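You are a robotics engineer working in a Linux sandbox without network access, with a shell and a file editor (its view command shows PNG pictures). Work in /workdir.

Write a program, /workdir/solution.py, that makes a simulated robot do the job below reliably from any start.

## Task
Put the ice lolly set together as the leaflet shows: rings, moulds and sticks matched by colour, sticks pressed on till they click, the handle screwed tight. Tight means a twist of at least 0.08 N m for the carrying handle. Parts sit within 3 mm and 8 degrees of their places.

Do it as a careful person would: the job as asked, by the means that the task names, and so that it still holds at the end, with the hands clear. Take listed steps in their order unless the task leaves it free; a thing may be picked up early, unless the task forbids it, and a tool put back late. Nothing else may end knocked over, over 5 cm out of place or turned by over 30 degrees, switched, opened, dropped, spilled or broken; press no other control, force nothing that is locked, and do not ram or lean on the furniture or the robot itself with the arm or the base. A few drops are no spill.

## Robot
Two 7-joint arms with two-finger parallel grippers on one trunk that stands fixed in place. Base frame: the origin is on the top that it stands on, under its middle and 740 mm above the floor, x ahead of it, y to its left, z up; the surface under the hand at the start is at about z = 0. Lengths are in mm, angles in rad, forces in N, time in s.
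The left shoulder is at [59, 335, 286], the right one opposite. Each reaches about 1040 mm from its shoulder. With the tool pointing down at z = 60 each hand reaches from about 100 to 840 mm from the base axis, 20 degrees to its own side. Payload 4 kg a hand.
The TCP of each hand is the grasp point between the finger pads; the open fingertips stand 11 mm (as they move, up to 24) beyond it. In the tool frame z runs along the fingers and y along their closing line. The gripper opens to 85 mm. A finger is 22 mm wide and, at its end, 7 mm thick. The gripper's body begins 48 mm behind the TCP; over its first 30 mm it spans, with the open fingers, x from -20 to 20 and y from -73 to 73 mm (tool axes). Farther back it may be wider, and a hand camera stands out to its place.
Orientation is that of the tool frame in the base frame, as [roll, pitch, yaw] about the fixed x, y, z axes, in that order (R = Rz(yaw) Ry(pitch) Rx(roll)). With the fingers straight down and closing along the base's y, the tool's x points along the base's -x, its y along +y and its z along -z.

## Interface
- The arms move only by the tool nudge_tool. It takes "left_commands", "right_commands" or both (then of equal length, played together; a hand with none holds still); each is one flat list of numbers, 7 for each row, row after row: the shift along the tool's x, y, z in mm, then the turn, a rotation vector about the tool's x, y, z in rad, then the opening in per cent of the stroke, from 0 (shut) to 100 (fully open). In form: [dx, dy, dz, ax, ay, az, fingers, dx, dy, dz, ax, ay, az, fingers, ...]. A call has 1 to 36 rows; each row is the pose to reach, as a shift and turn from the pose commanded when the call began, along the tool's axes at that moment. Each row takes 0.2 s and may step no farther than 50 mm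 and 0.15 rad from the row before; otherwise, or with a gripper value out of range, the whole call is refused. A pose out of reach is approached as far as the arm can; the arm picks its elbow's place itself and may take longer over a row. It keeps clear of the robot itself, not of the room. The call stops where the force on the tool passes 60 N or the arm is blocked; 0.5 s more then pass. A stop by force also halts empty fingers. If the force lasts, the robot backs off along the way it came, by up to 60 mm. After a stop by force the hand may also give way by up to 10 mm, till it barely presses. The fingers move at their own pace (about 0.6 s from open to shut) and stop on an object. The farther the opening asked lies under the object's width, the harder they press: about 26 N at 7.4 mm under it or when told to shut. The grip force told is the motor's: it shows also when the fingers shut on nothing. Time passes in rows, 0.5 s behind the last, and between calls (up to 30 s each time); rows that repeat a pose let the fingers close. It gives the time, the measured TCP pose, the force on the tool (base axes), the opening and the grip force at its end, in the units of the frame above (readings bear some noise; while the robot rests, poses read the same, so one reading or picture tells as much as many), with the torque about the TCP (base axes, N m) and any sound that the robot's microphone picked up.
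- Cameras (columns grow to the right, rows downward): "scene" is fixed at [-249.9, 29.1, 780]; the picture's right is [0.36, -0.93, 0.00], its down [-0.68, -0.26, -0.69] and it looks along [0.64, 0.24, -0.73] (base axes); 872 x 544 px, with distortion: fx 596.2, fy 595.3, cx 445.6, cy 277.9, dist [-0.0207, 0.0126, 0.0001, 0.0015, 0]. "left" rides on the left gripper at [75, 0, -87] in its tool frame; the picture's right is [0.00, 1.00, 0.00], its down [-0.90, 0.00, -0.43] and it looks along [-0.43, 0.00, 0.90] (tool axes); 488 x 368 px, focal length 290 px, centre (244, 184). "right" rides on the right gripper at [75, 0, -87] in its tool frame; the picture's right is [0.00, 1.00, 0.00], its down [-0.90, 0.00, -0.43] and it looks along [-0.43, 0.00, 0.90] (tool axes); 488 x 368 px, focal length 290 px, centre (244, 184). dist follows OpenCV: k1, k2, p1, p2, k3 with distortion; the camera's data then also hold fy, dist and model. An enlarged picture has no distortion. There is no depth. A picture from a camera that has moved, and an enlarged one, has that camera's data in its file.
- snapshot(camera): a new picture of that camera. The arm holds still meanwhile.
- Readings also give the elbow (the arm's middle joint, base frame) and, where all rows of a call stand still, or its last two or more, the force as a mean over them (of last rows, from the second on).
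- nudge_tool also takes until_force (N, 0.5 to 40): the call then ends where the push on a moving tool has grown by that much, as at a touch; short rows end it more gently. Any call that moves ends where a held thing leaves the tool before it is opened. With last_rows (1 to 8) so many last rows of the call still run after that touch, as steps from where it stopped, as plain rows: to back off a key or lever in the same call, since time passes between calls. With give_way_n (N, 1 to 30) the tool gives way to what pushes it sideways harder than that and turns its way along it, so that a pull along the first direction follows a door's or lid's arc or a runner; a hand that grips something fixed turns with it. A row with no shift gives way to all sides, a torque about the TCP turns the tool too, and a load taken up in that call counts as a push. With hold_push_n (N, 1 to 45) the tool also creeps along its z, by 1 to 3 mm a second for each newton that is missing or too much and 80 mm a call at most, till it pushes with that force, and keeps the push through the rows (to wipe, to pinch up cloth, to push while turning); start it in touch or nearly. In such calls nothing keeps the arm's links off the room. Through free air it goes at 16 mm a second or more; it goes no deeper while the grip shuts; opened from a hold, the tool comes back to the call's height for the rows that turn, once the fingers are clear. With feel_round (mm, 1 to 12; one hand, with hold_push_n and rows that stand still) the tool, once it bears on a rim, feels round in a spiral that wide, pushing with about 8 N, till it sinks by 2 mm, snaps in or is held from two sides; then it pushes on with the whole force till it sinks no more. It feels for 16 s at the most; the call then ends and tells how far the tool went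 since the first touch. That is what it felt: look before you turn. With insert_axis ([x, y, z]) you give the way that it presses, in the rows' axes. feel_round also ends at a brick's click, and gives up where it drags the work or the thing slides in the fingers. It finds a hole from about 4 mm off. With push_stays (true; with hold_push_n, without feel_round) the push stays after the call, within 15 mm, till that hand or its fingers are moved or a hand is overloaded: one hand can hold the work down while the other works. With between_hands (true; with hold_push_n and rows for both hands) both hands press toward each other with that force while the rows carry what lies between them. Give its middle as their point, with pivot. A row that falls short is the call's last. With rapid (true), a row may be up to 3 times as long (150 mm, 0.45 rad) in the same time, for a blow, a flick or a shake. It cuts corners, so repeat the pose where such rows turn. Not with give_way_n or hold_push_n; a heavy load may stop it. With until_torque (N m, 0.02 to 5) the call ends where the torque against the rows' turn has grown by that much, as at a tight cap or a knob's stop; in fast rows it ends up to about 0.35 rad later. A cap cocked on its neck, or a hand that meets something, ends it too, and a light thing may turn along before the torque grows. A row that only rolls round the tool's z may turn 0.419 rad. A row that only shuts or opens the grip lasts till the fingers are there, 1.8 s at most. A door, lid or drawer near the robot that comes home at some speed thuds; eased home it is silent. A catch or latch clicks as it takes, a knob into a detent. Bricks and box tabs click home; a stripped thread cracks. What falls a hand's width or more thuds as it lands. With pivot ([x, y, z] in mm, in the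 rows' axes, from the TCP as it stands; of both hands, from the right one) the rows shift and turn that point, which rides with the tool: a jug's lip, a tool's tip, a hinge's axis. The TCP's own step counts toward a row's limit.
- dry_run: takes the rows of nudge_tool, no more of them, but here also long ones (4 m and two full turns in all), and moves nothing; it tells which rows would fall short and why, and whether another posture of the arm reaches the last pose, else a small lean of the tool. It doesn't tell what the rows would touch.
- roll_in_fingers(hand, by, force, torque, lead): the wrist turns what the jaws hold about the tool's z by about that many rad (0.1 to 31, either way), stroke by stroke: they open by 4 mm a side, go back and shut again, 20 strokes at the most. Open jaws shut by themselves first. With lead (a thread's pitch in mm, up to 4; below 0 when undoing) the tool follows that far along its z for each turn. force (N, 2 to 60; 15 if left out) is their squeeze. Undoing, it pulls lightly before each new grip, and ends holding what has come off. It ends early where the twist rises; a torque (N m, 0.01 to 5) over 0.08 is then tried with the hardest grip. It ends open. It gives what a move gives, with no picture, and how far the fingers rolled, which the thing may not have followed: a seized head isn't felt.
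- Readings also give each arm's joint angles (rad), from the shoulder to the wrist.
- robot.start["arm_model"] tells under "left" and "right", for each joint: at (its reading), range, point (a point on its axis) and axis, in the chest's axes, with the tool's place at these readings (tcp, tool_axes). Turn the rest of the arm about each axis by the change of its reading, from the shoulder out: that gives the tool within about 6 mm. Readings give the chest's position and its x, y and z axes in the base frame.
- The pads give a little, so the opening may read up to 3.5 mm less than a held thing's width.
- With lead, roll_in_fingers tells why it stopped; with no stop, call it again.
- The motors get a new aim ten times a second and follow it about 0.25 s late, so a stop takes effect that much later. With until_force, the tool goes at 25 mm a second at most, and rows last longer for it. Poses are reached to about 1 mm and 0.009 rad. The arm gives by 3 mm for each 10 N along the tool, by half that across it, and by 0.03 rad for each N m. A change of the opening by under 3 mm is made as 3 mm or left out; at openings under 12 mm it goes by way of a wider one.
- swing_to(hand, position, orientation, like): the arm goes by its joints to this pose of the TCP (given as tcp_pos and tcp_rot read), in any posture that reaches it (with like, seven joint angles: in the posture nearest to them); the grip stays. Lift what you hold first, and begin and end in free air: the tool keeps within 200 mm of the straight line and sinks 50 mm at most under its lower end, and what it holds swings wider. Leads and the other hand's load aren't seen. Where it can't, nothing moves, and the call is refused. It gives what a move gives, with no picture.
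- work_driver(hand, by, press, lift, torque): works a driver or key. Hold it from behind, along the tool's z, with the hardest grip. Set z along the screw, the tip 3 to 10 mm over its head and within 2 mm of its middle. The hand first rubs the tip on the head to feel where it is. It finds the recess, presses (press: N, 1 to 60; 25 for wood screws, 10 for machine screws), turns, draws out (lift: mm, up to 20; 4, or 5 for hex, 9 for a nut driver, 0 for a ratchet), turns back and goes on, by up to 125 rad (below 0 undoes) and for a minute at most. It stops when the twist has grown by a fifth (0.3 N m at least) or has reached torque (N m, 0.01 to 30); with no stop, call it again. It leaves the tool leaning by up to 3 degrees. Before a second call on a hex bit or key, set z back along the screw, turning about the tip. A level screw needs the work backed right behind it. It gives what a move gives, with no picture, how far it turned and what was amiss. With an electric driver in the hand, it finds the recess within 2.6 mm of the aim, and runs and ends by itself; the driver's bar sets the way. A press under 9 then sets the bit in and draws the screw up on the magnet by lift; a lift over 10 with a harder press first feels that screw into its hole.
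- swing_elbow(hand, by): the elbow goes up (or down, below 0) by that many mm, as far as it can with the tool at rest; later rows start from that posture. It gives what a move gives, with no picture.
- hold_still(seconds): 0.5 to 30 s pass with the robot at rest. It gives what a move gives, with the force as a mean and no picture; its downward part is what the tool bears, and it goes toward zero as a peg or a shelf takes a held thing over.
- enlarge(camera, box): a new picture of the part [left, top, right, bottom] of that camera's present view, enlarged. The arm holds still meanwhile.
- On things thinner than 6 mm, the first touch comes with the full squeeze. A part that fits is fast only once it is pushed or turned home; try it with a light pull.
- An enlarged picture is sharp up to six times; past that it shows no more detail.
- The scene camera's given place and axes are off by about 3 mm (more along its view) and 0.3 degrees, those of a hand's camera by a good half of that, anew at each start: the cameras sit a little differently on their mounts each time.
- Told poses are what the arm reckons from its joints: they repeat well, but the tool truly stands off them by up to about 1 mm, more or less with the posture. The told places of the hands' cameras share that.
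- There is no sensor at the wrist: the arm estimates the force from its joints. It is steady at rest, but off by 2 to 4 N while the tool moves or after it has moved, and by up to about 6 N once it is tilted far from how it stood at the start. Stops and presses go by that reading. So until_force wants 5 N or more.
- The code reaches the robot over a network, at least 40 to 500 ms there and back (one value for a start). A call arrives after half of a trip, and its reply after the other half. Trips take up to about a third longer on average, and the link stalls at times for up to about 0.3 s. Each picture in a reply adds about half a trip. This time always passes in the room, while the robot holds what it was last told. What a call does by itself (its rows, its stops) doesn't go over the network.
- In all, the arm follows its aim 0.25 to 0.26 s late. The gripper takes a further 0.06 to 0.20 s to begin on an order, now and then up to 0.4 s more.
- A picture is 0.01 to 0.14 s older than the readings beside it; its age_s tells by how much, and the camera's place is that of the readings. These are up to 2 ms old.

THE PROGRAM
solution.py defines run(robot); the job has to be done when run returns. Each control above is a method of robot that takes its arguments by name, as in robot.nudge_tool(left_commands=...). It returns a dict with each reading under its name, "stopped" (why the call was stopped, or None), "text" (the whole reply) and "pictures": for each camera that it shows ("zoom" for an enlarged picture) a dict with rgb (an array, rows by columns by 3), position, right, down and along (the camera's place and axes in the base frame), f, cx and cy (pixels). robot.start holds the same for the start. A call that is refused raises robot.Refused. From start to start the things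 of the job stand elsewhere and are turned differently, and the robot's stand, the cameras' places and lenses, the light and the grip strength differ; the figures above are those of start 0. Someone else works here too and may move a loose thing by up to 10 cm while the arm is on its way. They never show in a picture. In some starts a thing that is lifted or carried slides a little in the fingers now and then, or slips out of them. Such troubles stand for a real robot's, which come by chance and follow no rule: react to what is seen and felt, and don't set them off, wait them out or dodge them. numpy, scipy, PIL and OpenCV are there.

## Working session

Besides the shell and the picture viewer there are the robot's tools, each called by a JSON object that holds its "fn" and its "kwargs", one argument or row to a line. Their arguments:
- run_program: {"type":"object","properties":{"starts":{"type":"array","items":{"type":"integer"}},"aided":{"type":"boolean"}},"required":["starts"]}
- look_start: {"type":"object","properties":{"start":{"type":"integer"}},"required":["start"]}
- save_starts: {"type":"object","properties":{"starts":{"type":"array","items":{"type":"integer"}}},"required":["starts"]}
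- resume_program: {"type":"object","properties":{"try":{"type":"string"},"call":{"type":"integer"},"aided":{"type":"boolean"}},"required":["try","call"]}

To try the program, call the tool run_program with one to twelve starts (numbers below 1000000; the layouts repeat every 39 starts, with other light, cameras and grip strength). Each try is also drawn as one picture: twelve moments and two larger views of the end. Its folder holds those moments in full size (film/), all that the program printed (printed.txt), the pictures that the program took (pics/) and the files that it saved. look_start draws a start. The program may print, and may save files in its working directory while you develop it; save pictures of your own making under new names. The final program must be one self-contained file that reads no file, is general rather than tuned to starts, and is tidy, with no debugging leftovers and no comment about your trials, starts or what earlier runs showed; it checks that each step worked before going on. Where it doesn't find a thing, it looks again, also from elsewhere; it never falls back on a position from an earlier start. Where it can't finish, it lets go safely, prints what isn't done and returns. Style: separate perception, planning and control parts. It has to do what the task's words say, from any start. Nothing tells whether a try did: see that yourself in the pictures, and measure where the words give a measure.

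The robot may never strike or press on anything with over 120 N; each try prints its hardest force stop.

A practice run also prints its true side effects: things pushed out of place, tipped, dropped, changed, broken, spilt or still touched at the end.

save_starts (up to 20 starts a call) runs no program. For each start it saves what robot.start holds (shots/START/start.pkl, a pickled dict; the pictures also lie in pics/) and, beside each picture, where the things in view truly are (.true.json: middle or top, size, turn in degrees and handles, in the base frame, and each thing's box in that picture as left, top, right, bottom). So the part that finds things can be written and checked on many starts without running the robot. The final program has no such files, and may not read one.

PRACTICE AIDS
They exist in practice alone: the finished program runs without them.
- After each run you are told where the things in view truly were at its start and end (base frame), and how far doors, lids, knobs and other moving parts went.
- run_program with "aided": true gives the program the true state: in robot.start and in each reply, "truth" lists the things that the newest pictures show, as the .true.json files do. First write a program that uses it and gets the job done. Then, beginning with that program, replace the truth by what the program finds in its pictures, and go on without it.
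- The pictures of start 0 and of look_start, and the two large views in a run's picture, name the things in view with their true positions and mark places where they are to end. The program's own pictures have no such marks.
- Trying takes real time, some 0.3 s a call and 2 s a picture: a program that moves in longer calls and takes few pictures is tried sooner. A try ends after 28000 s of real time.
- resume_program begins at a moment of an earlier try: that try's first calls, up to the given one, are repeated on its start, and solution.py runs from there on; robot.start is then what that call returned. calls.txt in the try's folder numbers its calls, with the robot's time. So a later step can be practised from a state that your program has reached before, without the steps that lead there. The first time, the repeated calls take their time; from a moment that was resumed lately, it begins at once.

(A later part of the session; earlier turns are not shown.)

```bash
cd /workdir; cat src/54_plan.py src/60_arm.py
```

```text
# ======================================================================================
# Planning: what to move next, and how
# ======================================================================================

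# How the fingers may slant to a part at most when it is put into its seat.
SEATING_SLANT = {"mould": np.radians(65), "stick": np.radians(80), "handle": np.radians(65)}
# The tilts from the upright at which a part comes to rest on the table, the handier first.
RESTING_TILTS = {"mould": np.radians([0, 86.5]), "stick": np.radians([72.6, 110.5]), "handle": np.radians([87.1])}
DETOUR = 3.5                      # what it costs to set a part down on its way
# The joints of an idle arm: folded, with the hand high and away from the work.
PARKED = {hand: np.array([pan, -0.25, 0, 1.65, 0, 1.7, 0]) for hand, pan in zip(HANDS, (-0.85, 0.85))}


@dataclass(eq=False)
class Transfer:
    """A part is taken, and put into a seat or, with none, on the table."""
    take: Access
    put: Access | None            # none once it has been given up
    seat: Seat | None
    cost: float


def other_hand(hand):
    return HANDS[1 - HANDS.index(hand)]


def cheapest(options):
    return min(filter(None, options), key=lambda option: option.cost, default=None)


def effort(takes):
    """What the easiest of these takes costs, with the detour that an unfirm hold entails."""
    return min((take.cost + DETOUR * (not take.hold.firm) for take in takes), default=50.0)


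def seating_cost(hold):
    """What a hold costs for slanting, and more where the camera looks along the part and so can't tell how it sits."""
    return abs(hold.slant) + 3.0 * (0.2 < hold.slant < 1.2)


def resting(part, place, tilt, yaw):
    """The part at rest on the table, its middle over a place and its axis at this tilt from the upright."""
    axis = np.cos(tilt) * UP + np.sin(tilt) * heading(yaw)
    heights, radii = PROFILES[part.kind].corners.T
    foot = place - part.length / 2 * axis * (1, 1, 0) + (radii * np.sin(tilt) - heights * np.cos(tilt)).max() * UP
    return part.placed(axial_pose(foot, axis))


class Planner:
    """Plans in a scene, for arms that tell their kinematics and joints; one works while the other is parked."""

    def __init__(self, scene, arms):
        self.scene, self.arms, self.rng = scene, arms, np.random.default_rng(0)
        self.shunned = []         # hands and tool poses with which something went wrong
        self.halves = None        # the stand's two halves, in the order in which they are filled

    def space(self, hand, solids):
        other = self.arms[other_hand(hand)]
        return Space(self.arms[hand].kinematics, solids, other.kinematics.body(PARKED[other.hand]))

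    def posture(self, hand, tool):
        """The best joints for a tool pose in free air, or None."""
        space = self.space(hand, self.scene.solids())
        costs, joints = space.best_postures(tool[None, None], self.arms[hand].joints[None])
        return joints[0, 0] if np.isfinite(costs[0]) else None

    def route(self, hand, goal, balls):
        arm, other = self.arms[hand], self.arms[other_hand(hand)]
        space = Space(arm.kinematics, self.scene.solids(), other.kinematics.body(other.joints))
        return space.route(arm.joints, goal, balls, self.rng)

    def shun(self, access):
        self.shunned.append((access.hand, access.tool))

    def aversion(self, hand, tools):
        """What tool poses cost for being like those with which this hand has failed."""
        return sum(3 * ramp(norm(tools.pos - tool.pos), 40, 15) * ramp(norm(norm(tools.rot - tool.rot)), 1.0, 0.2)
                   for failed, tool in self.shunned if failed == hand)

    def ways(self, part, solids):
        return [UP] if holder_of(part, self.scene.fixtures.values()) else ways_out(part, solids)

    def accesses(self, part, way, origins, solids, laden):
        """The best access to a part that comes or goes this way, with each hand and hold that has one.

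        origins has, for the hands and holds in question, the joints that the arm comes from."""
        found = {}
        for width in sorted({hold.width for _, hold in origins}):
            holds = list({hold: None for _, hold in origins if hold.width == width})
            index, tools, openings, costs = free_tools(part, holds, way, solids, sift=not laden)
            ends = Pose(np.stack([tools.pos, tools.backed(STANDOFF).pos, tools.pos + STANDOFF * way], 1),
                        np.repeat(tools.rot[:, None], 3, 1))
            for hand in HANDS:
                if mine := [k for k, which in enumerate(index) if (hand, holds[which]) in origins]:
                    before = np.array([origins[hand, holds[which]] for which in index[mine]])
                    totals, joints = self.space(hand, solids).best_postures(ends[mine], before, laden)
                    totals += costs[mine] + self.aversion(hand, tools[mine])
                    for n in sorted(np.flatnonzero(np.isfinite(totals)), key=lambda n: -totals[n]):
                        k, hold = mine[n], holds[index[mine[n]]]
                        found[hand, hold] = Access(hand, part, hold, tools[k], openings[k], way, *joints[n, 1:], totals[n])
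        return found

    def takes(self, part, holds, solids):
        """The best ways to take a part, one for each hand, width and slant; their cost includes the hold's."""
        takes, origins = [], {(hand, hold): self.arms[hand].joints for hand in HANDS for hold in holds}
        for way in self.ways(part, solids)[:4]:
            takes += [replace(access, cost=access.cost + access.hold.cost)
                      for access in self.accesses(part, way, origins, solids, laden=False).values()]
            if len(holds) == 1 or any(take.cost < 5 for take in takes):
                break
        return list({(take.hand, take.hold.width, take.hold.slant): take
                     for take in sorted(takes, key=lambda take: -take.cost)}.values())

    def transfer(self, takes, goal, solids, seat=None):
        """The cheapest transfer that begins with one of these takes and leaves the part as the goal stands."""
        puts = self.accesses(goal, UP, {(take.hand, take.hold): take.lifted for take in takes}, solids, laden=True)
        return cheapest(Transfer(take, put, seat, take.cost + put.cost + bool(seat) * seating_cost(take.hold))
                        for take in takes if (put := puts.get((take.hand, take.hold))))

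    def into_seat(self, takes, seat, solids):
        firm = [take for take in takes if abs(take.hold.slant) < SEATING_SLANT[seat.kind] and take.hold.firm]
        return self.transfer(firm, self.scene.seated(seat), solids, seat)

    def rests(self, part, solids):
        """Poses in which a part may be set down, at a few spots of bare table, the handiest first."""
        places = self.scene.bare
        room = gaps([solid for solid in solids if solid is not TABLE], places + 30 * UP, far=130)
        reach = np.min([np.abs(norm((places - arm.kinematics.shoulder)[:, :2]) - 430) for arm in self.arms.values()], 0)
        merit = room - 0.2 * reach - 0.12 * norm(places - self.scene.stand.pose.pos) - 0.05 * norm(places - part.middle)
        spots = []
        for place in places[[k for k in np.argsort(-merit) if room[k] > 75]]:
            if len(spots) < 3 and all(norm(place - spot) > 160 for spot in spots):
                spots.append(place)
        return [resting(part, spot, tilt, yaw) for tilt in RESTING_TILTS[part.kind] for spot in spots
                for yaw in np.arange(8 if tilt else 1) * np.pi / 4]

    def aside(self, takes, seats, solids, beat=np.inf):
        """The best transfer to the table from where the part goes on into one of the seats, if it costs under beat."""
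        best = None
        floor = min((take.cost for take in takes), default=np.inf) + DETOUR
        for rest in self.rests(takes[0].part, solids) if floor < beat else ():
            first = self.transfer(takes, rest, solids)
            if first and first.cost + DETOUR < beat:
                onward = self.takes(rest, (axial_holds if rest.axis[2] > 0.9 else all_holds)(rest.kind), solids)
                then = cheapest(self.into_seat(onward, seat, solids) for seat in seats)
                cost = first.cost + DETOUR + (then.cost if then else 3 * DETOUR + effort(onward))
                if cost < beat:
                    best, beat = replace(first, cost=cost), cost
                if beat < floor + 4:
                    break
        return best

    def seats_for(self, part, seats=SEATS):
        occupants = self.scene.occupants()
        return [seat for seat in seats if (seat.kind, seat.colour) == (part.kind, part.colour) and seat not in occupants]

    def out_of_the_way(self, part):
        solids = self.scene.solids(part)
        return self.aside(self.takes(part, all_holds(part.kind), solids), self.seats_for(part), solids)

    def filling(self, seats):
        """The best transfer towards filling one of these seats: straight in if that is easy enough."""
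        wanted = {part: mine for part in self.scene.loose() if (mine := self.seats_for(part, seats))}
        solids, best = {part: self.scene.solids(part) for part in wanted}, None
        for holds in (axial_holds, all_holds):
            takes = {part: self.takes(part, holds(part.kind), solids[part]) for part in wanted}
            best = cheapest(self.into_seat(takes[part], seat, solids[part]) for part in wanted for seat in wanted[part])
            if best and best.cost < 4:
                return best
        for part in sorted(wanted, key=lambda part: effort(takes[part])):
            best = self.aside(takes[part], wanted[part], solids[part], best.cost - 1 if best else np.inf) or best
        return best or self.unblocking(wanted)

    def unblocking(self, parts):
        """A transfer that takes away a loose part which keeps the hands from one of these."""
        for part, other in itertools.product(parts, self.scene.loose()):
            if other is not part and norm(other.middle - part.middle) < 140:
                before, after = (self.effort_for(part, self.scene.solids(part, *gone)) for gone in ((), (other,)))
                if after < before - 3 and (transfer := self.out_of_the_way(other)):
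                    return transfer
        return None

    def effort_for(self, part, solids):
        return effort(self.takes(part, all_holds(part.kind), solids))

    def rescue(self):
        """A transfer that takes a stick or the handle away from where the moulds, once seated, would shut it in."""
        moulds = solids_of(self.scene.seated(seat) for seat in SEATS if seat.kind == "mould")
        for part in self.scene.loose():
            near = gaps(moulds, part.skin(), far=60).min() < 50
            if part.kind != "mould" and near and not holder_of(part, self.scene.fixtures.values()):
                now, later = (self.effort_for(part, self.scene.solids(part) + more) for more in ([], moulds))
                if later > max(now + 2, 4.5) and (transfer := self.out_of_the_way(part)):
                    return transfer
        return None

    def steps(self):
        """The seats in the leaflet's steps: three neighbouring moulds, the other three, their sticks, the handle."""
        if self.halves is None:
            rings, leaflet = sockets("mould", self.scene.stand), self.scene.fixtures["leaflet"].pose.pos
            self.halves = sorted([(2, 1, 0), (5, 4, 3)], key=lambda half: norm(rings[half[1]] - leaflet))
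        return [*([Seat(kind, ring) for ring in half] for kind in ("mould", "stick") for half in self.halves),
                [Seat("handle")]]

    def next_transfer(self, skipping):
        """What to move next. With skipping, a later step is begun where nothing more can be done for an earlier one."""
        occupants = self.scene.occupants()
        if not occupants and (transfer := self.rescue()):
            return transfer
        for step in self.steps():
            ready = [seat for seat in step if seat.kind != "stick" or Seat("mould", seat.index) in occupants]
            if transfer := self.filling(ready):
                return transfer
            if not skipping and any(seat not in occupants for seat in step):
                break
        return None

    def shoves(self, part, solids):
        """The best push on a part in each direction that has one."""
        for way in heading(np.arctan2(part.axis[1], part.axis[0]) + np.arange(12) * np.pi / 6):
            if (run := free_run(part, way, solids)) < 15:
                continue
            tools, costs = pushers(part, way, run, solids)
            by, options = (run + PUSHER_GAP) * way, []
            ends = Pose(np.stack([tools.backed(STANDOFF).pos, tools.pos, tools.pos + by], 1),
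                        np.repeat(tools.rot[:, None], 3, 1))
            for hand in HANDS if len(costs) else ():
                totals, joints = self.space(hand, solids).best_postures(ends, self.arms[hand].joints[None])
                totals += costs + self.aversion(hand, tools)
                if np.isfinite(totals[best := totals.argmin()]):
                    options.append(Shove(hand, part, tools[best], by, joints[best, 0], totals[best]))
            if options:
                yield cheapest(options)

    def next_shove(self):
        """The push that best frees a part of the present step; one towards the stand leads away from the table's edge."""
        occupants, options = self.scene.occupants(), []
        seats = next((step for step in self.steps() if any(seat not in occupants for seat in step)), [])
        for part in self.scene.loose():
            if self.seats_for(part, seats) and not holder_of(part, self.scene.fixtures.values()):
                solids, inwards = self.scene.solids(part), unit(self.scene.stand.pose.pos - part.middle)
                for shove in self.shoves(part, solids):
                    pushed = part.placed(part.pose.shifted(shove.by - PUSHER_GAP * unit(shove.by)))
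                    cost = shove.cost + self.effort_for(pushed, solids) - 0.02 * shove.by @ inwards
                    options.append(replace(shove, cost=cost))
        return cheapest(options)

    def onward(self, transfer, held):
        """The transfer, planned anew for the part as it now sits in the fingers; else any way to set it down."""
        tool = held.pose.inverse()
        hold = replace(transfer.take.hold, tool=tool, slant=angle_between(-tool.rot[:, 2], UP))
        takes = [replace(transfer.take, hold=hold, lifted=self.arms[transfer.take.hand].joints, cost=0.0)]
        solids, planned = self.scene.solids(), None
        if transfer.seat in self.seats_for(held):
            planned = self.into_seat(takes, transfer.seat, solids)
        elif transfer.put and not transfer.seat:
            planned = self.transfer(takes, transfer.put.part, solids)
        return planned or self.aside(takes, self.seats_for(held), solids)

    def from_the_top(self, part):
        """The best access for pressing or screwing a seated part."""
        return cheapest(self.takes(part, axial_holds(part.kind), self.scene.solids(part)))

    def free_roll(self, hand, balls, part):
        """How far a hand round a part may roll back and forth from where it is."""
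        arm, rolls = self.arms[hand], np.arange(-45, 46) * 0.1
        q = np.tile(arm.joints, (len(rolls), 1))
        q[:, 6] += rolls * arm.kinematics.roll_sign
        blocked = self.space(hand, self.scene.solids(part)).arm_gaps(q, balls) < 3
        back, forth = (side * np.abs(rolls[blocked & (side * rolls > 0)]).min(initial=9) for side in (-1, 1))
        free = rolls[(back < rolls) & (rolls < forth) & (np.abs(q[:, 6]) < 1.55)]
        return (free[0], free[-1]) if len(free) > 5 else (-0.3, 0.3)


# ======================================================================================
# Control: the arms
# ======================================================================================

class Arm:
    """One arm's controls and newest readings. It keeps count of the pose last commanded."""

    def __init__(self, rig, hand):
        self.rig, self.hand = rig, hand
        self.kinematics = Kinematics(rig.robot.start["arm_model"][hand], rig.chest)
        self.commanded = self.pose
        self.opening = min(self.width, STROKE)
        self.held = None          # the part in the fingers, in the tool frame

    def read(self, name):
        return np.array(self.rig.readings[f"{self.hand}_{name}"], float)

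    @property
    def pose(self):
        return Pose(self.read("tcp_pos"), Rotation.from_euler("xyz", self.read("tcp_rot")).as_matrix())

    @property
    def joints(self):
        return self.read("joint angles")

    @property
    def width(self):
        return float(self.read("grip_width"))

    @property
    def twist(self):
        """The torque against a turn about the tool's z."""
        return -float(self.read("moment") @ self.pose.rot[:, 2])

    def rolled_from(self, start):
        """How far the tool has turned about its z since this pose, up to three quarters of a turn."""
        return wrap(to_rotvec(start.rot.T @ self.pose.rot)[2] - np.pi / 2) + np.pi / 2

    def balls(self):
        """The spheres that fill the hand and what it holds, in the tool frame."""
        centres, radii = gripper_balls(round(min(self.width, STROKE)))
        skin = self.held.skin() if self.held else np.zeros((0, 3))
        return np.vstack([centres, skin]), np.concatenate([radii, np.full(len(skin), 2.0)])

    def aim_for(self, goal):
        """The pose to command, in free air, for the tool to come to a goal as truly as it stands off now."""
        return goal @ self.pose.inverse() @ self.commanded

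    def rows_to(self, goal, step, spin_step=0.14):
        """Rows (shift and turn) for a straight move from the commanded pose."""
        change = self.commanded.inverse() @ goal
        spin = to_rotvec(change.rot)
        count = int(max(norm(change.pos) / step, norm(spin) / spin_step)) + 1
        return np.arange(1, count + 1)[:, None] / count * np.concatenate([change.pos, spin])

    def commands(self, rows):
        fingers = np.full((len(rows), 1), 100 * self.opening / STROKE)
        return {f"{self.hand}_commands": np.hstack([rows, fingers]).round(5).ravel().tolist()}

    def play(self, rows, **options):
        """Runs rows in one call; returns why the call stopped early, or None."""
        start = self.commanded
        stopped = self.rig.call("nudge_tool", **self.commands(rows), **options)["stopped"]
        self.commanded = start @ Pose(rows[-1, :3], from_rotvec(rows[-1, 3:]))
        way = unit(self.commanded.pos - start.pos)
        if stopped and "on the row's line" in stopped:
            rot = self.pose.rot if norm(rows[-1, 3:]) > 0.01 else start.rot
            self.commanded = Pose(start.pos + way * (way @ (self.pose.pos - start.pos)), rot)
        elif stopped or "hold_push_n" in options:
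            self.commanded = self.pose
        return stopped

    def glide(self, goal, step=40.0, **options):
        """Straight to a pose, step mm in each fifth of a second; returns why it stopped early, or None."""
        while True:
            rows = self.rows_to(goal, step)
            stopped = self.play(rows[:36], **options)
            if stopped or len(rows) <= 36:
                return stopped

    def can_glide(self, goal):
        reply = self.rig.robot.dry_run(**self.commands(self.rows_to(goal, 40.0)[:36]))
        return "fall short" not in reply["text"]

    def roll(self, by):
        """Turns the tool about its own z."""
        count = int(abs(by) / 0.4) + 1
        return self.play(np.outer(np.arange(1, count + 1) / count, [0, 0, 0, 0, 0, by]))

    def swing(self, goal, joints):
        """By the joints to a pose, in the posture given; returns why it stopped early, or None."""
        orientation = Rotation.from_matrix(goal.rot).as_euler("xyz")
        try:
            stopped = self.rig.call("swing_to", hand=self.hand, position=goal.pos.tolist(),
                                    orientation=orientation.tolist(), like=joints.tolist())["stopped"]
        except self.rig.robot.Refused as refusal:
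            return f"refused: {refusal}"
        self.commanded = self.pose if stopped else goal
        return stopped

    def set_fingers(self, width):
        self.opening = float(np.clip(width, 0, STROKE))
        self.play(np.zeros((1, 6)))


class Rig:
    """The robot as a whole: its two arms and the newest readings."""

    def __init__(self, robot):
        self.robot, self.readings, self.sounds = robot, dict(robot.start), []
        self.chest = Pose(np.array(robot.start["chest position"]), np.array(robot.start["chest axes"]).T)
        self.arms = {hand: Arm(self, hand) for hand in HANDS}

    def call(self, control, **arguments):
        reply = getattr(self.robot, control)(**arguments)
        self.readings.update(reply)
        if reply.get("heard"):
            self.sounds.append(str(reply["heard"]))
        return reply

    def heard(self, *words):
        return any(word in sound for sound in self.sounds for word in words)
```

```bash
cd /workdir; cat src/70_skills.py src/80_job.py
```

```text
# ======================================================================================
# Control: the skills
# ======================================================================================

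class Trouble(Exception):
    """A step didn't go as planned."""


class Surprise(Trouble):
    """The things aren't where they were thought to be."""


class Misfit(Surprise):
    """A part doesn't go into its seat as it is held."""


class Change(Trouble):
    """Something has shifted a little: it is known where to, but the step has to be planned anew."""


class Entry(NamedTuple):
    """How a part goes into its seat; the heights are those of its foot above its final place."""
    rim: float                    # here it meets the opening
    sinking: tuple                # from there it sinks at least and at most so far if it has found it
    rest: float                   # here it stops by itself
    pushes: tuple                 # at the first attempt and at later ones


ENTRIES = {"mould": Entry(26, (7, 34), 0, (9, 9)), "stick": Entry(4, (2.5, 12), 0, (20, 28)),
           "handle": Entry(14, (5.5, 12.5), 5, (7, 7))}
# The places round the aim at which an opening is felt for, with a fresh look before each round.
PROBES = [np.zeros((1, 3)), np.vstack([np.zeros(3), 1.4 * heading(np.arange(6) * np.pi / 3)]),
          2.8 * heading(np.arange(10) * np.pi / 5)]
# Where the hands look at the table from: x, y and the direction of the look in degrees.
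LOOKOUTS = {
    "left": [(300, 480, -30), (380, 620, -70), (570, 560, -130), (420, 440, -140), (340, 270, -175), (590, 330, 160),
             (520, 330, 80), (330, 330, 60)],
    "right": [(270, 130, -10), (240, -60, 10), (260, -150, -60), (380, -90, -130), (340, 60, -180), (390, -60, 110),
              (230, 60, 110)],
}
FAR_LOOKOUTS = {"left": [(300, 520, 170), (420, 720, 20), (560, 600, 45), (680, 450, 10)],
                "right": [(180, 170, -150), (160, -180, 150)]}
LOOKOUT_HEIGHT = 380.0
GUARD = 12.0                      # a push that ends a move which isn't meant to touch anything
CLEARANCE = 18.0                  # a part is lined up this high over the opening of its seat
SCREW_PUSH = 12.0
YIELDING = 0.15                   # mm that a turning hand gives way for each N from the side
TIGHT = 0.15                      # the twist asked for, with a margin
MOST_TURNING = 40.0


def tool_for(arm, goal):
    """The tool's pose, turned as little as may be, at which the part in the fingers is placed like the goal."""
    tool = arm.pose
    rot = rotation_onto(tool.rot @ arm.held.axis, goal.axis) @ tool.rot
    return Pose(goal.pose.pos - rot @ arm.held.pose.pos, rot)


class Skills:
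    """What the robot can do to the scene; each skill checks its outcome and keeps the scene up to date."""

    def __init__(self, rig, scene, planner):
        self.rig, self.scene, self.planner = rig, scene, planner
        self.eyes = {hand: Eye() for hand in HANDS}

    # ---------------------------------------------------------------- moving and looking

    def travel(self, arm, tool, joints):
        """Takes a hand through free air to a pose, in about the posture given."""
        joints = joints if (exact := arm.kinematics.solve(tool, joints)) is None else exact
        for stride in (0.9, 0.6, 0.4, 0.3, 0.2):
            route = self.planner.route(arm.hand, joints, arm.balls())
            if route is None:
                raise Trouble("no clear way for the arm")
            stops = [q for a, b in zip(route, route[1:])
                     for q in np.linspace(a, b, int(np.abs(b - a)[:6].max() / stride) + 2)[1:]]
            for q in stops:
                stopped = arm.swing(tool if q is stops[-1] else arm.kinematics.forward(q), q)
                self.check_grip(arm)
                if stopped and not stopped.startswith("refused"):
                    raise Surprise(f"the arm was stopped: {stopped}")
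                if stopped or not arm.kinematics.alike(arm.joints, q):
                    break
            else:
                return
        raise Trouble("the arm can't take the way planned")

    def park(self, arm):
        parked = PARKED[arm.hand]
        if not arm.kinematics.alike(arm.joints, parked):
            self.travel(arm, arm.kinematics.forward(parked), parked)

    def begin_with(self, hand):
        self.park(self.rig.arms[other_hand(hand)])
        return self.rig.arms[hand]

    def move(self, arm, goal, step=20.0, **options):
        """A straight move that is meant to touch nothing."""
        stopped = arm.glide(goal, step, **options)
        self.check_grip(arm)
        if stopped:
            raise Surprise(f"the hand was stopped: {stopped}")

    @contextmanager
    def way_back(self, arm, way):
        """If what is done within goes wrong, the hand comes out along this way, as far as where it began."""
        start = arm.commanded.pos
        try:
            yield
        except Trouble:
            arm.glide(arm.commanded.shifted(way * (way @ (start - arm.commanded.pos))), 15)
            raise

    def look(self, arm):
        picture = self.rig.robot.snapshot(camera=arm.hand)["pictures"][arm.hand]
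        return View(picture, self.eyes[arm.hand], arm.pose, arm.width)

    def look_past_load(self, arm):
        """A picture of the scene, after the place of any part in the fingers has been checked in it."""
        view = self.look(arm)
        if arm.held:
            arm.held = check_held(arm.held, view, arm.pose, self.scene.solids())
            view.open *= view.beside(arm.held.carried(arm.pose).solids, margin=1.5)
        return view

    def survey(self, stray, wide):
        """Looks the table over, if wide to its far ends, from places that stray so many mm and degrees from the usual."""
        views = []
        for hand in HANDS:
            arm, mine, lookouts = self.begin_with(hand), [], LOOKOUTS[hand] + wide * FAR_LOOKOUTS[hand]
            for x, y, direction in lookouts + stray * self.planner.rng.uniform(-1, 1, (len(lookouts), 3)):
                height = LOOKOUT_HEIGHT + (50 if arm.held else 0)
                tool = Pose(np.array([x, y, height]), pointing_down(np.radians(direction + 180)))
                if (joints := self.planner.posture(hand, tool)) is not None:
                    self.travel(arm, tool, joints)
                    mine.append(self.look_past_load(arm))
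            if self.eyes[hand].wood is None:
                self.eyes[hand].balance(mine)
            views += mine
        held = [arm.held.carried(arm.pose) for arm in self.rig.arms.values() if arm.held]
        return self.scene.take_in(views, list(self.eyes.values()), held, wide)

    # ---------------------------------------------------------------- taking and letting go

    def check_grip(self, arm):
        if arm.held and arm.width < 4:
            name, arm.held = arm.held.name, None
            raise Surprise(f"the {name} slipped out of the fingers")

    def grasp(self, access):
        """Shuts the fingers on a part, looking at it on the way there; returns the arm and the part as seen."""
        arm, part, views = self.begin_with(access.hand), access.part, []
        arm.set_fingers(access.opening)
        self.travel(arm, access.tool.backed(STANDOFF), access.backed)
        with self.way_back(arm, -access.tool.rot[:, 2]):
            for distance in (45, 0):
                views.append(self.look(arm))
                part = self.scene.check_part(part, views)
                if part is None:
                    raise Surprise(f"the {access.part.name} isn't where it was")
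                if part.offset_from(access.part) > 9:
                    raise Change(f"the {part.name} lies differently")
                goal = arm.aim_for(access.tool_at(part).backed(distance))
                if not arm.can_glide(goal):
                    raise Trouble(f"the hand can't get to the {part.name}")
                self.move(arm, goal, until_force=GUARD)
            arm.set_fingers(0)
            if abs(arm.width - access.hold.width) > 4:
                arm.set_fingers(access.opening)
                raise Surprise(f"the fingers didn't close well on the {part.name}")
        return arm, part

    def take(self, access):
        arm, part = self.grasp(access)
        self.scene.parts.remove(part)
        arm.held = part.carried(arm.pose.inverse())
        lifted = arm.commanded.shifted(STANDOFF * access.way)
        if arm.glide(arm.commanded.shifted(STANDOFF / 2 * access.way), 5, until_force=20) and arm.width > 4:
            self.let_go(arm, access.opening, arm.held.carried(arm.pose))
            raise Surprise(f"the {part.name} doesn't come away")
        arm.glide(lifted, 20)
        self.check_grip(arm)
        self.look_past_load(arm)

    def shove(self, shove):
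        """Pushes a part away with the shut fingers; where it ends has to be seen afterwards."""
        arm = self.begin_with(shove.hand)
        arm.set_fingers(0)
        self.travel(arm, shove.tool.backed(STANDOFF), shove.backed)
        part = self.scene.check_part(shove.part, [self.look(arm)])
        if part is None or part.offset_from(shove.part) > 9:
            raise Surprise(f"the {shove.part.name} isn't where it was")
        with self.way_back(arm, -shove.tool.rot[:, 2]):
            self.move(arm, arm.aim_for(shove.tool.shifted(part.middle - shove.part.middle)), until_force=GUARD)
        arm.glide(arm.commanded.shifted(shove.by), 4, until_force=8)
        self.move(arm, arm.commanded.shifted(-5 * unit(shove.by)))
        self.move(arm, arm.commanded.backed(STANDOFF), 15)

    def let_go(self, arm, opening, part=None):
        """Opens the fingers and draws the hand back; part is what it held, as it is left."""
        arm.held = None
        if part:
            self.scene.parts.append(part)
        arm.set_fingers(opening)
        self.move(arm, arm.commanded.backed(STANDOFF), 15)

    def put(self, transfer):
        """Puts the part in the fingers where a transfer has it end."""
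        access = transfer.put
        arm = self.begin_with(access.hand)
        self.travel(arm, access.tool.shifted(STANDOFF * access.way), access.lifted)
        with self.way_back(arm, access.way):
            part = self.insert(arm, transfer.seat) if transfer.seat else self.set_down(arm, access.part)
        self.let_go(arm, access.opening, part)
        found = self.scene.check_part(part, [self.look(arm)])
        if found is None or (transfer.seat and found.offset_from(part) > 8):
            raise Surprise(f"the {part.name} isn't where it was put")

    def check_load(self, arm):
        """As look_past_load, for a step that has been planned for the part as it sat in the fingers."""
        before, view = arm.held, self.look_past_load(arm)
        if arm.held.offset_from(before) > 5:
            raise Change(f"the {before.name} has slid in the fingers")
        return view

    def set_down(self, arm, rest):
        """Lowers the part in the fingers till it touches the table; returns it as it is left."""
        self.check_load(arm)
        tool = arm.aim_for(tool_for(arm, rest))
        self.move(arm, tool.shifted(25 * UP), until_force=GUARD)
        arm.glide(tool.shifted(-7 * UP), 1.0, until_force=5)
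        self.check_grip(arm)
        return rest

    # ---------------------------------------------------------------- seating

    def insert(self, arm, seat):
        """Lowers the part in the fingers into its seat, and returns it as it is left there."""
        entry, hover = ENTRIES[seat.kind], arm.commanded.pos
        for attempt, probes in enumerate(PROBES):
            if self.close_in(arm, seat) and self.feel_for(arm, seat, probes, entry.pushes[attempt > 0]):
                part = self.scene.seated(seat)
                return part.placed(part.pose.shifted(entry.rest * UP))
            self.move(arm, arm.commanded.shifted((hover - arm.commanded.pos) * UP))
        raise Misfit(f"the {arm.held.name} doesn't go into its place")

    def close_in(self, arm, seat):
        """Brings the part in the fingers just over its seat, with a look before and after; tells whether it got there."""
        views = [self.check_load(arm)]
        self.check_stand(views)
        tool = arm.aim_for(tool_for(arm, self.scene.seated(seat)))
        if arm.glide(tool.shifted((ENTRIES[seat.kind].rim + CLEARANCE) * UP), until_force=GUARD):
            self.check_grip(arm)
            return False
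        self.check_stand([*views, self.check_load(arm)])
        return True

    def check_stand(self, views):
        before = self.scene.stand
        if not self.scene.check_stand(views):
            raise Surprise("the stand isn't where it was")
        if self.scene.stand.offset_from(before) > 12:
            raise Change("the stand has moved")

    def feel_for(self, arm, seat, probes, push):
        """Pushes the part down at one place round its seat after another; tells whether it went in."""
        entry, goal = ENTRIES[seat.kind], self.scene.seated(seat)
        tool, rim, clear = arm.aim_for(tool_for(arm, goal)), entry.rim, entry.rim + CLEARANCE

        def touch_down(place):
            """The height of the part's foot where it bears on something, or None."""
            self.move(arm, tool.shifted(place + clear * UP), 3)
            self.rig.sounds.clear()
            lowest = rim - entry.sinking[1] - 3 - 0.35 * push
            touched = arm.glide(tool.shifted(place + lowest * UP), 1.5, until_force=push)
            self.check_grip(arm)
            return (arm.held.carried(arm.pose).pose.pos - goal.pose.pos)[2] if touched else None

        if seat.kind == "handle":             # it sinks so little that the stud's top is felt first, off the middle
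            rim = touch_down(6 * tool.rot[:, 1])
            if rim is None or abs(rim - entry.rim) > 10:
                return False
            clear = rim + 5
        for probe in probes:
            self.move(arm, arm.commanded.shifted((tool.pos + clear * UP - arm.commanded.pos) * UP), 3)
            height = touch_down(probe)
            if seat.kind == "stick" and self.rig.heard("snap", "click"):
                self.scene.fastened.add(seat)
                return True
            if height is None or rim - height > entry.sinking[0]:
                return height is not None and rim - height < entry.sinking[1]
            clear = max(height, rim) + 5
        return False

    def press(self, access, seat):
        """Takes a stick that stands in its mould from the top, and presses it home."""
        arm, _ = self.grasp(access)
        start = arm.commanded
        arm.glide(start.shifted(-18 * UP), 1.5, until_force=32)
        arm.glide(start.shifted(-2 * UP), 3)
        self.let_go(arm, access.opening)
        self.scene.fastened.add(seat)

    def screw(self, access, seat):
        """Turns the handle down stroke by stroke till it is tight."""
        arm, handle = self.grasp(access)
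        arm.set_fingers(access.opening)
        back, forth = self.planner.free_roll(arm.hand, arm.balls(), handle)
        slack = []                # readings of the twist with no load on the wrist
        for _ in range(8):
            arm.roll(back / 8)
            slack.append(arm.twist)
        start, turned = arm.pose, 0.0
        while turned < MOST_TURNING and seat not in self.scene.fastened:
            arm.set_fingers(0)
            if abs(arm.width - access.hold.width) > 4:
                break
            if self.stroke(arm, forth - back, slack):
                self.scene.fastened.add(seat)
            arm.set_fingers(access.opening)
            turned += max(arm.rolled_from(start), 0.5)
            arm.roll(-arm.rolled_from(start))
            arm.glide(arm.aim_for(start.shifted(-min(THREAD_PITCH * turned / (2 * np.pi), 5) * UP)))
        self.let_go(arm, access.opening)
        if seat not in self.scene.fastened:
            raise Surprise("the handle didn't get tight")

    def stroke(self, arm, angle, slack):
        """Turns the handle by steps, short ones where it stiffens; tells whether it is tight.

        The readings scatter, so what they show beyond the twist wanted is summed up till there is no doubt."""
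        start, excess = arm.pose, 0.0
        for _ in range(30):
            twist = self.bear_and_turn(arm, 0.08 if excess else 0.4)
            excess = max(excess + twist - np.median(slack) - TIGHT, 0.0)
            if not excess:
                slack.append(twist)
            sliding_off = arm.pose.pos[2] < start.pos[2] - 6
            if excess > 0.4 or sliding_off or arm.rolled_from(start) > angle - (0 if excess else 0.3):
                break
        return excess > 0.4

    def bear_and_turn(self, arm, angle):
        """Turns the hand, bearing down so that the stand stays put and yielding sideways; returns the twist left."""
        aside = YIELDING * arm.read("contact_force") @ arm.pose.rot[:, :2]
        arm.play(np.outer([0.5, 1, 1, 1], [*aside, 0, 0, 0, angle]), hold_push_n=SCREW_PUSH, push_stays=True)
        return arm.twist

    # ---------------------------------------------------------------- ending

    def put_down_here(self, arm):
        """Lowers the part in the fingers straight down till it touches something, and lets it go."""
        lowest = arm.held.carried(arm.pose).skin()[:, 2].min()
        arm.glide(arm.commanded.shifted(-(lowest + 3) * UP), 3, until_force=5)
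        self.let_go(arm, arm.width + 15)


# ======================================================================================
# The job
# ======================================================================================

class Job:
    """Works out the next step from the state of the scene, does it, and looks again after any trouble."""

    MOST_STEPS, MOST_SURVEYS = 120, 20
    PATIENCE = 4                  # so many dead ends are looked into before a step is left unfinished

    def __init__(self, robot):
        self.rig = Rig(robot)
        self.scene = Scene([arm.kinematics.column for arm in self.rig.arms.values()])
        self.planner = Planner(self.scene, self.rig.arms)
        self.skills = Skills(self.rig, self.scene, self.planner)
        self.transfer = None      # the one under way
        self.surveys, self.dead_ends, self.doubtful = 0, 0, True

    def missing(self):
        """What remains to be done, in words."""
        if len(self.scene.fixtures) < len(FIXTURES):
            return [f"the {kind} wasn't found" for kind in FIXTURES if kind not in self.scene.fixtures]
        occupants = self.scene.occupants()
        return [f"a {self.scene.seated(seat).name} is " + ("not fastened" if seat in occupants else "not in its place")
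                for seat in SEATS if seat not in occupants or (seat.kind != "mould" and seat not in self.scene.fastened)]

    def survey(self):
        self.surveys += 1
        self.doubtful = not self.skills.survey(stray=0 if self.surveys == 1 else 25, wide=self.dead_ends > 0)

    @contextmanager
    def trying(self, access):
        """If what is done by this access goes wrong, another is preferred from then on."""
        try:
            yield
        except Trouble as trouble:
            if not isinstance(trouble, Change):
                self.planner.shun(access)
            raise

    def step(self):
        """Does one step; tells whether there was any to do."""
        holding = [arm for arm in self.rig.arms.values() if arm.held]
        if holding:
            onward = self.planner.onward(self.transfer, holding[0].held)
            if onward is None:
                raise Surprise("no place for the part in the fingers")
            self.transfer = onward
            with self.trying(onward.put):
                self.skills.put(onward)
            return True
        for seat, part in self.scene.occupants().items():
            if seat.kind != "mould" and seat not in self.scene.fastened and (access := self.planner.from_the_top(part)):
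                with self.trying(access):
                    (self.skills.press if seat.kind == "stick" else self.skills.screw)(access, seat)
                return True
        self.transfer = self.planner.next_transfer(skipping=self.dead_ends > self.PATIENCE)
        if self.transfer:
            with self.trying(self.transfer.take):
                self.skills.take(self.transfer.take)
        return self.transfer is not None

    def loosen(self):
        """At a dead end, a part that can't be taken is pushed out into the open; in any case the table is looked over."""
        self.dead_ends += 1
        self.doubtful = True
        if shove := self.planner.next_shove():
            with self.trying(shove):
                self.skills.shove(shove)

    def work(self):
        for arm in self.rig.arms.values():
            arm.glide(arm.pose.shifted((LOOKOUT_HEIGHT + 10 - arm.pose.pos[2]) * UP))
        for _ in range(self.MOST_STEPS):
            try:
                if self.doubtful:
                    if self.surveys == self.MOST_SURVEYS:
                        return
                    self.survey()
                elif not self.step():
                    if not self.missing() or self.dead_ends > 2 * self.PATIENCE:
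                        return
                    self.loosen()
            except Trouble as trouble:
                print(f"Trouble: {trouble}")
                self.doubtful |= isinstance(trouble, Surprise)
                if isinstance(trouble, Misfit):
                    self.transfer = replace(self.transfer, put=None, seat=None)

    def finish(self):
        """Leaves both hands empty and clear of the work."""
        for arm in self.rig.arms.values():
            with suppress(Trouble):
                if arm.held:
                    self.skills.put_down_here(arm)
                self.skills.park(arm)


def run(robot):
    job = Job(robot)
    job.work()
    job.finish()
    print("Not done: " + "; ".join(job.missing()) if job.missing() else "The set is put together.")
```

```bash
cd /workdir; sed -n 245,262p src/10_shapes.py; cat dev/debug.py dev/build.py dev/sm.sh dev/ed.py; ls dev runs | head -150
```

```text
        return norm(self.pose.apply(RING_FLOORS) - other.pose.apply(RING_FLOORS)).max()

    @cached_property
    def solids(self):
        if self.kind in PROFILES:
            return [Turned(self.pose, PROFILES[self.kind], self.colour)]
        return [replace(solid, pose=self.pose @ solid.pose) for solid in FIXTURES[self.kind] + solids_of(self.load)]

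    def skin(self):
        return self.pose.apply(skin_points(self.kind))


@cache
def skin_points(kind):
    """Points all over a part's surface, in its own frame."""
    profile = PROFILES[kind]
    heights = np.arange(4, profile.length, 8.0)
    rings = [*profile.corners[1:-1], *zip(heights, profile.radius_at(heights))]

# ---- development hooks
import pickle, time, traceback, resource
cv2.setNumThreads(1)
np.set_printoptions(suppress=True, linewidth=250)
_N={'stand':'lolly stand','leaflet':'lolly leaflet','stick board':'stick board','mould board':'mould board','mould':'lolly mould','stick':'lolly stick','handle':'carrying handle'}
class Recorder:
    def __init__(s, robot):
        s.r=robot; s.start=robot.start; s.Refused=robot.Refused; s.f=open('calls.pkl','wb'); s.truth=[]; s.t=0; s.n=0
        pickle.dump({k:v for k,v in robot.start.items() if k!='pictures'},s.f)
    def __getattr__(s, name):
        def call(**kw):
            s.n+=1
            if s.t>_LIMIT or _TROUBLES[0]>_MOST: raise SystemError('dev abort')
            try: r=getattr(s.r,name)(**kw)
            except s.Refused as e:
                pickle.dump((name,kw,str(e)),s.f); print(f'   #{s.n} REFUSED',name,str(e)[:300]); raise
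            c=dict(r); c['pictures']={k:{**v,'rgb':cv2.imencode('.png',v['rgb'])[1]} for k,v in (r.get('pictures') or {}).items()}
            pickle.dump((name,kw,c),s.f); s.f.flush()
            if r.get('pictures') and r.get('truth') is not None: s.truth=r['truth']
            s.t=r.get('t',s.t)
            if name=='dry_run':
                if 'fall short' in r['text']: print('   dry',r['text'][:300])
            elif name!='snapshot':
                h=kw.get('hand') or ('left' if 'left_commands' in kw else 'right')
                extra=[l[:160] for l in r['text'].split('\n') if not l.startswith(('left','right','chest','t:','truth'))]
                o={k:v for k,v in kw.items() if k not in('hand','position','orientation','like','left_commands','right_commands')}
                print(f"   #{s.n} {s.t:.0f}s {name[:5]} {h[0]}",r[h+'_tcp_pos'],'F',r[h+'_contact_force'],'Mz',r[h+'_moment'][2],'w',r[h+'_grip_width'],*([o] if o else []),*extra)
            return r
        return call
def _err(thing):
    c=[np.array(t['centre']) for t in _R.truth if t['name']==_N[thing.kind]]
    m=thing.middle if thing.kind in PROFILES else thing.pose.pos+22*UP
    return min((m-x for x in c),key=norm).round(1) if c else None
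def _hook(owner,name,after):
    f=owner[name] if isinstance(owner,dict) else getattr(owner,name)
    def g(*a,**k):
        t=time.process_time(); r=f(*a,**k); after(r,time.process_time()-t,*a); return r
    if isinstance(owner,dict): owner[name]=g
    else: setattr(owner,name,g)
def _tr(t): return t and f"{t.take.part.name} {t.take.part.middle.round()} tilt{np.degrees(np.arccos(t.take.part.axis[2])):.0f} {t.take.hand} slant{np.degrees(t.take.hold.slant):.0f} w{t.take.hold.width} open{t.take.opening:.0f} -> {tuple(t.seat) if t.seat else t.put.part.middle.round()} cost {t.take.cost:.1f}+{t.put.cost:.1f}"
_hook(Planner,'next_transfer',lambda r,dt,*a: print(f'PLAN {_R.t:.0f}s ({dt:.0f}s)',_tr(r),flush=True))
_hook(Planner,'next_shove',lambda r,dt,*a: print(f'SHOVE {_R.t:.0f}s ({dt:.0f}s)',r and (r.part.name,r.hand,r.tool.pos.round(),r.by.round(),round(r.cost,1))))
_hook(Planner,'onward',lambda r,dt,*a: print(f' onward ({dt:.0f}s)',_tr(r)))
_hook(Scene,'take_in',lambda r,dt,s,*a: print(f'SURVEY {_R.t:.0f}s ({dt:.0f}s)',r,len(s.parts),'seated',len(s.occupants()) if r else 0,[f'{p.name} {p.support:.2f}' for p in s.parts if p.support<0.75],f'{resource.getrusage(0).ru_maxrss//1024}MB'))
_hook(Scene,'check_part',lambda r,dt,s,p,*a: print('  part',p.name,f'({dt:.1f}s)',*(('sup',round(r.support,2),'moved',(r.middle-p.middle).round(1),'err',_err(r)) if r else ('NOT SEEN',_err(p)))))
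_hook(Scene,'check_stand',lambda r,dt,s,*a: print('  stand',r,s.stand.pose.pos.round(1),round(np.degrees(np.arctan2(s.stand.pose.rot[1,0],s.stand.pose.rot[0,0])),1),'sup',round(s.stand.support,2),'err',_err(s.stand)))
_hook(globals(),'fit',lambda r,dt,*a: r and len(a)>1 and _SUP.append(r[0].support))
_SUP=[]
_hook(Scene,'shows',lambda r,dt,s,seat,v: print('  shows',tuple(seat),r,round(_SUP[-1],2)))
_hook(globals(),'check_held',lambda r,dt,h,v,tool,ar: print('  held',f'({dt:.1f}s)',*(('sup',round(r.support,2),'foot',r.pose.pos.round(1),'moved',(r.pose.pos-h.pose.pos).round(1),'axis',r.axis.round(3),'err',_err(r.carried(tool))) if r else ('NOT SEEN',))))
_LIMIT,_MOST,_TROUBLES=2300,9,[0]
def _count(self,*a): _TROUBLES[0]+=not isinstance(self,Change); Exception.__init__(self,*a)
Trouble.__init__=_count
_run=run
def run(robot):
    global _R
    _R=Recorder(robot); import builtins; log=open('log.txt','w')
    globals()['print']=lambda *a,**k: builtins.print(*a,file=log,flush=True)
    try: _run(_R)
    except Exception: print(traceback.format_exc()); builtins.print('EXCEPTION')
    print(f'END {_R.t:.0f}s cpu {time.process_time():.0f}s')
import glob,sys
src=''.join(open(f).read() for f in sorted(glob.glob('/workdir/src/*.py')))
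open('/workdir/dev/base.py','w').write(src)
if len(sys.argv)>1:
    open('/workdir/solution.py','w').write(src+''.join('\n'+open(f).read() for f in sys.argv[1:] if f!='-'))
#!/bin/bash
# summary of troubles
for r in "$@"; do echo "== $r"; grep -E '^(SURVEY|SHOVE|Trouble|END|Not|The set|[A-Za-z]*Error)' runs/$r/log.txt | sed -e "s/'[a-z ]* 0.00',* *//g" -e 's/ [0-9]*MB//' | dev/lg.sh 130; done
def sub(path, old, new):
    s=open(path).read(); assert s.count(old)==1,(path,old,s.count(old)); open(path,'w').write(s.replace(old,new))
dev:
base.py
base022.py
base023.py
build.py
carry.py
cover.py
data.py
debug.py
drops.py
dump.py
ed.py
explib.py
grip.py
hist.py
last_solution.py
lg.sh
mont.py
ortho.py
prof.py
rp.py
sets.py
slides.py
sm.sh
summ.py
surv.py
survey_exp.py
t1.py
t10.py
t11.py
t12.py
t13.py
t14.py
t15.py
t2.py
t20.py
t21.py
t22.py
t23.py
t3.py
t30.py
t31.py
t32.py
t4.py
t40.py
t41.py
t42.py
t43.py
t44.py
t45.py
t46.py
t47.py
t48.py
t49.py
t5.py
t50.py
t51.py
t52.py
t53.py
t6.py
t7.py
t8.py
t9.py

runs:
002_start1
004_start5
005_start5
006_start7
007_start5
008_start37
009_start37
010_start8
011_start0
011_start1
011_start10
011_start11
011_start2
011_start3
011_start4
011_start5
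011_start6
011_start7
011_start8
011_start9
012_start12
012_start13
012_start14
012_start15
012_start16
012_start17
012_start18
012_start19
012_start20
012_start21
012_start22
012_start23
013_start24
013_start25
013_start26
013_start27
013_start28
013_start29
013_start30
013_start31
013_start32
013_start33
013_start34
013_start35
014_start36
014_start37
014_start38
015_start11
015_start5
016_start11
017_start11
017_start12
017_start2
017_start5
018_start2
019_start2
020_start2
021_start11
021_start30
021_start5
021_start9
022_start39
022_start43
022_start45
022_start51
022_start55
022_start61
022_start74
022_start75
023_start41
023_start45
023_start48
023_start52
023_start58
023_start61
023_start67
023_start75
024_start58
```

```bash
cd /workdir; export OMP_NUM_THREADS=1 OPENBLAS_NUM_THREADS=1; python3 dev/build.py dev/debug.py; cat dev/t53.py dev/t50.py dev/rp.py dev/lg.sh; for r in runs/023*; do grep -E "shows" $r/log.txt; done | awk '{k=$2; v=$NF; n[k]++; if(v<0.5) lo[k]++; if (v<0.7) mid[k]++} END{for(k in n) print k,n[k],lo[k],mid[k]}'; dev/sm.sh 023_start58 | uniq -c | head -40
```

```text
import sys,glob; sys.path.insert(0,'dev')
from sets import *
V={'loose':CLOSE_UP_FIXTURE,'t.35':np.array([.35,.35,.25,.002,.002,.004]),'t.25':np.array([.25,.25,.2,.002,.002,.003])}
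rng=np.random.default_rng(0)
for run in sys.argv[1:]:
    E=[e for e in entries([run],'stand') if e['caller']=='check_stand'][:26]; out={k:[] for k in V}
    for e1,e2 in zip(E,E[1:]):
        if len(e2['views'])!=2: continue
        a=rng.uniform(0,6.3); st=thing(e1['thing']); bad=st.placed(Pose(st.pose.pos+5*heading(a),turn(UP,rng.choice([-.04,.04]))@st.pose.rot)); vs=[view(r) for r in e2['views']]
        for k,spread in V.items():
            B.CLOSE_UP_FIXTURE=spread; r=[]
            for prior in (st,bad):
                s=scene(e1); s.move_stand(prior); s.check_stand(vs[:1]); ok=s.check_stand(vs); r.append(s.stand)
            out[k].append(r[0].offset_from(r[1]) if ok else -1)
    for k,o in out.items(): print(run,k,np.round(o,1))
import sys; sys.path.insert(0,'/workdir/dev')
import rp,surv,base as B,time,types,pickle,os
from base import *
from surv import *
def world(run,k):
    C=rp.load(run); SS=surveys(C); st=C[0]
    chest=Pose(np.array(st['chest position']),np.array(st['chest axes']).T)
    arms={h:types.SimpleNamespace(hand=h,kinematics=Kinematics(st['arm_model'][h],chest),joints=PARKED[h]) for h in HANDS}
    sc=Scene([a.kinematics.column for a in arms.values()]); f=f'/workdir/v/w_{run}_{k}.pkl'
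    if not os.path.exists(f):
        eyes={h:Eye() for h in HANDS}; views(C,SS[0],eyes); sc.take_in(views(C,SS[k],eyes),list(eyes.values()),[],False)
        pickle.dump(dict(fixtures={k:(v.pose.pos,v.pose.rot) for k,v in sc.fixtures.items()},parts=[(p.kind,p.colour,p.pose.pos,p.pose.rot) for p in sc.parts],
          wall=(sc.surroundings[1].pose.pos,sc.surroundings[1].pose.rot,sc.surroundings[1].half),clutter=[(b.centres,b.radii) for b in sc.surroundings[2:]],bare=sc.bare),open(f,'wb'))
    d=pickle.load(open(f,'rb'))
    sc.fixtures={k:Thing(k,'pale',Pose(*v)) for k,v in d['fixtures'].items()}
    sc.parts=[Thing(k,c,Pose(p,r)) for k,c,p,r in d['parts']]
    p,r,h=d['wall']; sc.surroundings=[TABLE,Box(Pose(p,r),h,None),*[Balls(*b) for b in d['clutter']]]; sc.bare=d['bare']
    return sc,arms
def tr(t): return t and f"{t.take.part.name} {t.take.part.middle.round()} tilt{np.degrees(np.arccos(t.take.part.axis[2])):.0f} {t.take.hand} slant{np.degrees(t.take.hold.slant):.0f} w{t.take.hold.width} open{t.take.opening:.0f} way{t.take.way.round(1)} -> {tuple(t.seat) if t.seat else t.put.part.middle.round()} cost {t.take.cost:.1f}+{t.put.cost:.1f}"
if __name__=='__main__':
    sc,arms=world(sys.argv[1],int(sys.argv[2])); pl=Planner(sc,arms)
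    print(len(sc.occupants()),[(p.name,p.middle.round(),p.axis.round(2)) for p in sc.loose()])
    t=time.time(); print('transfer',tr(pl.next_transfer(False)),round(time.time()-t))
    for p in sc.loose(): print('ways',len(ways_out(p,sc.solids(p))))
    t=time.time(); s=pl.next_shove(); print('shove',s and (s.hand,s.tool.pos.round(),s.tool.rot[:,2].round(2),s.by.round(),round(s.cost,1)),round(time.time()-t))
import pickle,cv2,numpy as np,glob
def load(run):
    f=open(glob.glob(f'/workdir/runs/{run}/calls.pkl')[0],'rb'); out=[pickle.load(f)]
    while True:
        try: out.append(pickle.load(f))
        except (EOFError,pickle.UnpicklingError): return out
def reply(C,n):
    r=dict(C[n][2]); r['pictures']={k:{**v,'rgb':cv2.imdecode(v['rgb'],1)} for k,v in r['pictures'].items()}; return r
def pic(C,n): return list(reply(C,n)['pictures'].values())[0]
def mont(C,ns,out='/workdir/v/a.png',w=4,scale=1):
    ims=[cv2.resize(pic(C,n)['rgb'][...,::-1].copy(),None,fx=scale,fy=scale,interpolation=cv2.INTER_CUBIC) for n in ns]
    for n,i in zip(ns,ims): cv2.putText(i,str(n),(5,20),0,0.7,(0,255,255),2)
    while len(ims)%w: ims.append(ims[0]*0)
    cv2.imwrite(out,np.vstack([np.hstack(ims[i:i+w]) for i in range(0,len(ims),w)]))
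class Done(Exception): pass
class Replay:
    class Refused(Exception): pass
    def __init__(s,C,stop=None): s.C=C; s.start=C[0]; s.n=0; s.stop=stop or len(C)-1
    def __getattr__(s,name):
        def call(**kw):
            s.n+=1
            if s.n>s.stop: raise Done
            assert s.C[s.n][0]==name,(s.n,name,s.C[s.n][0])
            if isinstance(s.C[s.n][2],str): raise s.Refused(s.C[s.n][2])
            return reply(s.C,s.n)
        return call
#!/bin/bash
sed -E -e 's/stopped in row ([0-9]*) \((left|right) hand\): the force on the tool changed.{0,200}$/TOUCH \1/' -e "s/\{'until_force': ([0-9]*).0\}/uf\1/" -e 's/, /,/g' | cut -c1-${1:-150}
('mould', 182  8
('handle', 15  
('stick', 296 12 34
      1 == 023_start58
      1 SURVEY 78s (54s) True 13 seated 0 []
      1 Trouble: the green stick slipped out of the fingers
      1 SURVEY 774s (35s) True 13 seated 11 []
      1 SHOVE 774s (2s) ('green stick','left',array([ 89.,416., 30.]),array([ 52.,-56.,  0.]),np.float64(4.5))
      1 SURVEY 938s (51s) True 13 seated 11 []
      1 Trouble: the green stick has slid in the fingers
      1 Trouble: the green stick slipped out of the fingers
      1 SURVEY 1122s (47s) True 13 seated 11 []
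      1 SHOVE 1122s (0s) None
      1 SURVEY 1255s (47s) True 13 seated 11 []
      1 SHOVE 1255s (0s) None
      1 SURVEY 1401s (54s) True 13 seated 11 []
      1 SHOVE 1401s (0s) None
      1 SURVEY 1548s (46s) True 13 seated 11 []
      1 SHOVE 1548s (0s) None
      1 SURVEY 1699s (42s) True 13 seated 11 []
      1 Trouble: the handle doesn't go into its place
      1 Trouble: the handle slipped out of the fingers
      1 SURVEY 2095s (37s) True 13 seated 11 []
      1 Trouble: the handle slipped out of the fingers
      1 SURVEY 2270s (35s) True 13 seated 11 []
      1 SystemError: dev abort
      1 END 2304s cpu 746s
```

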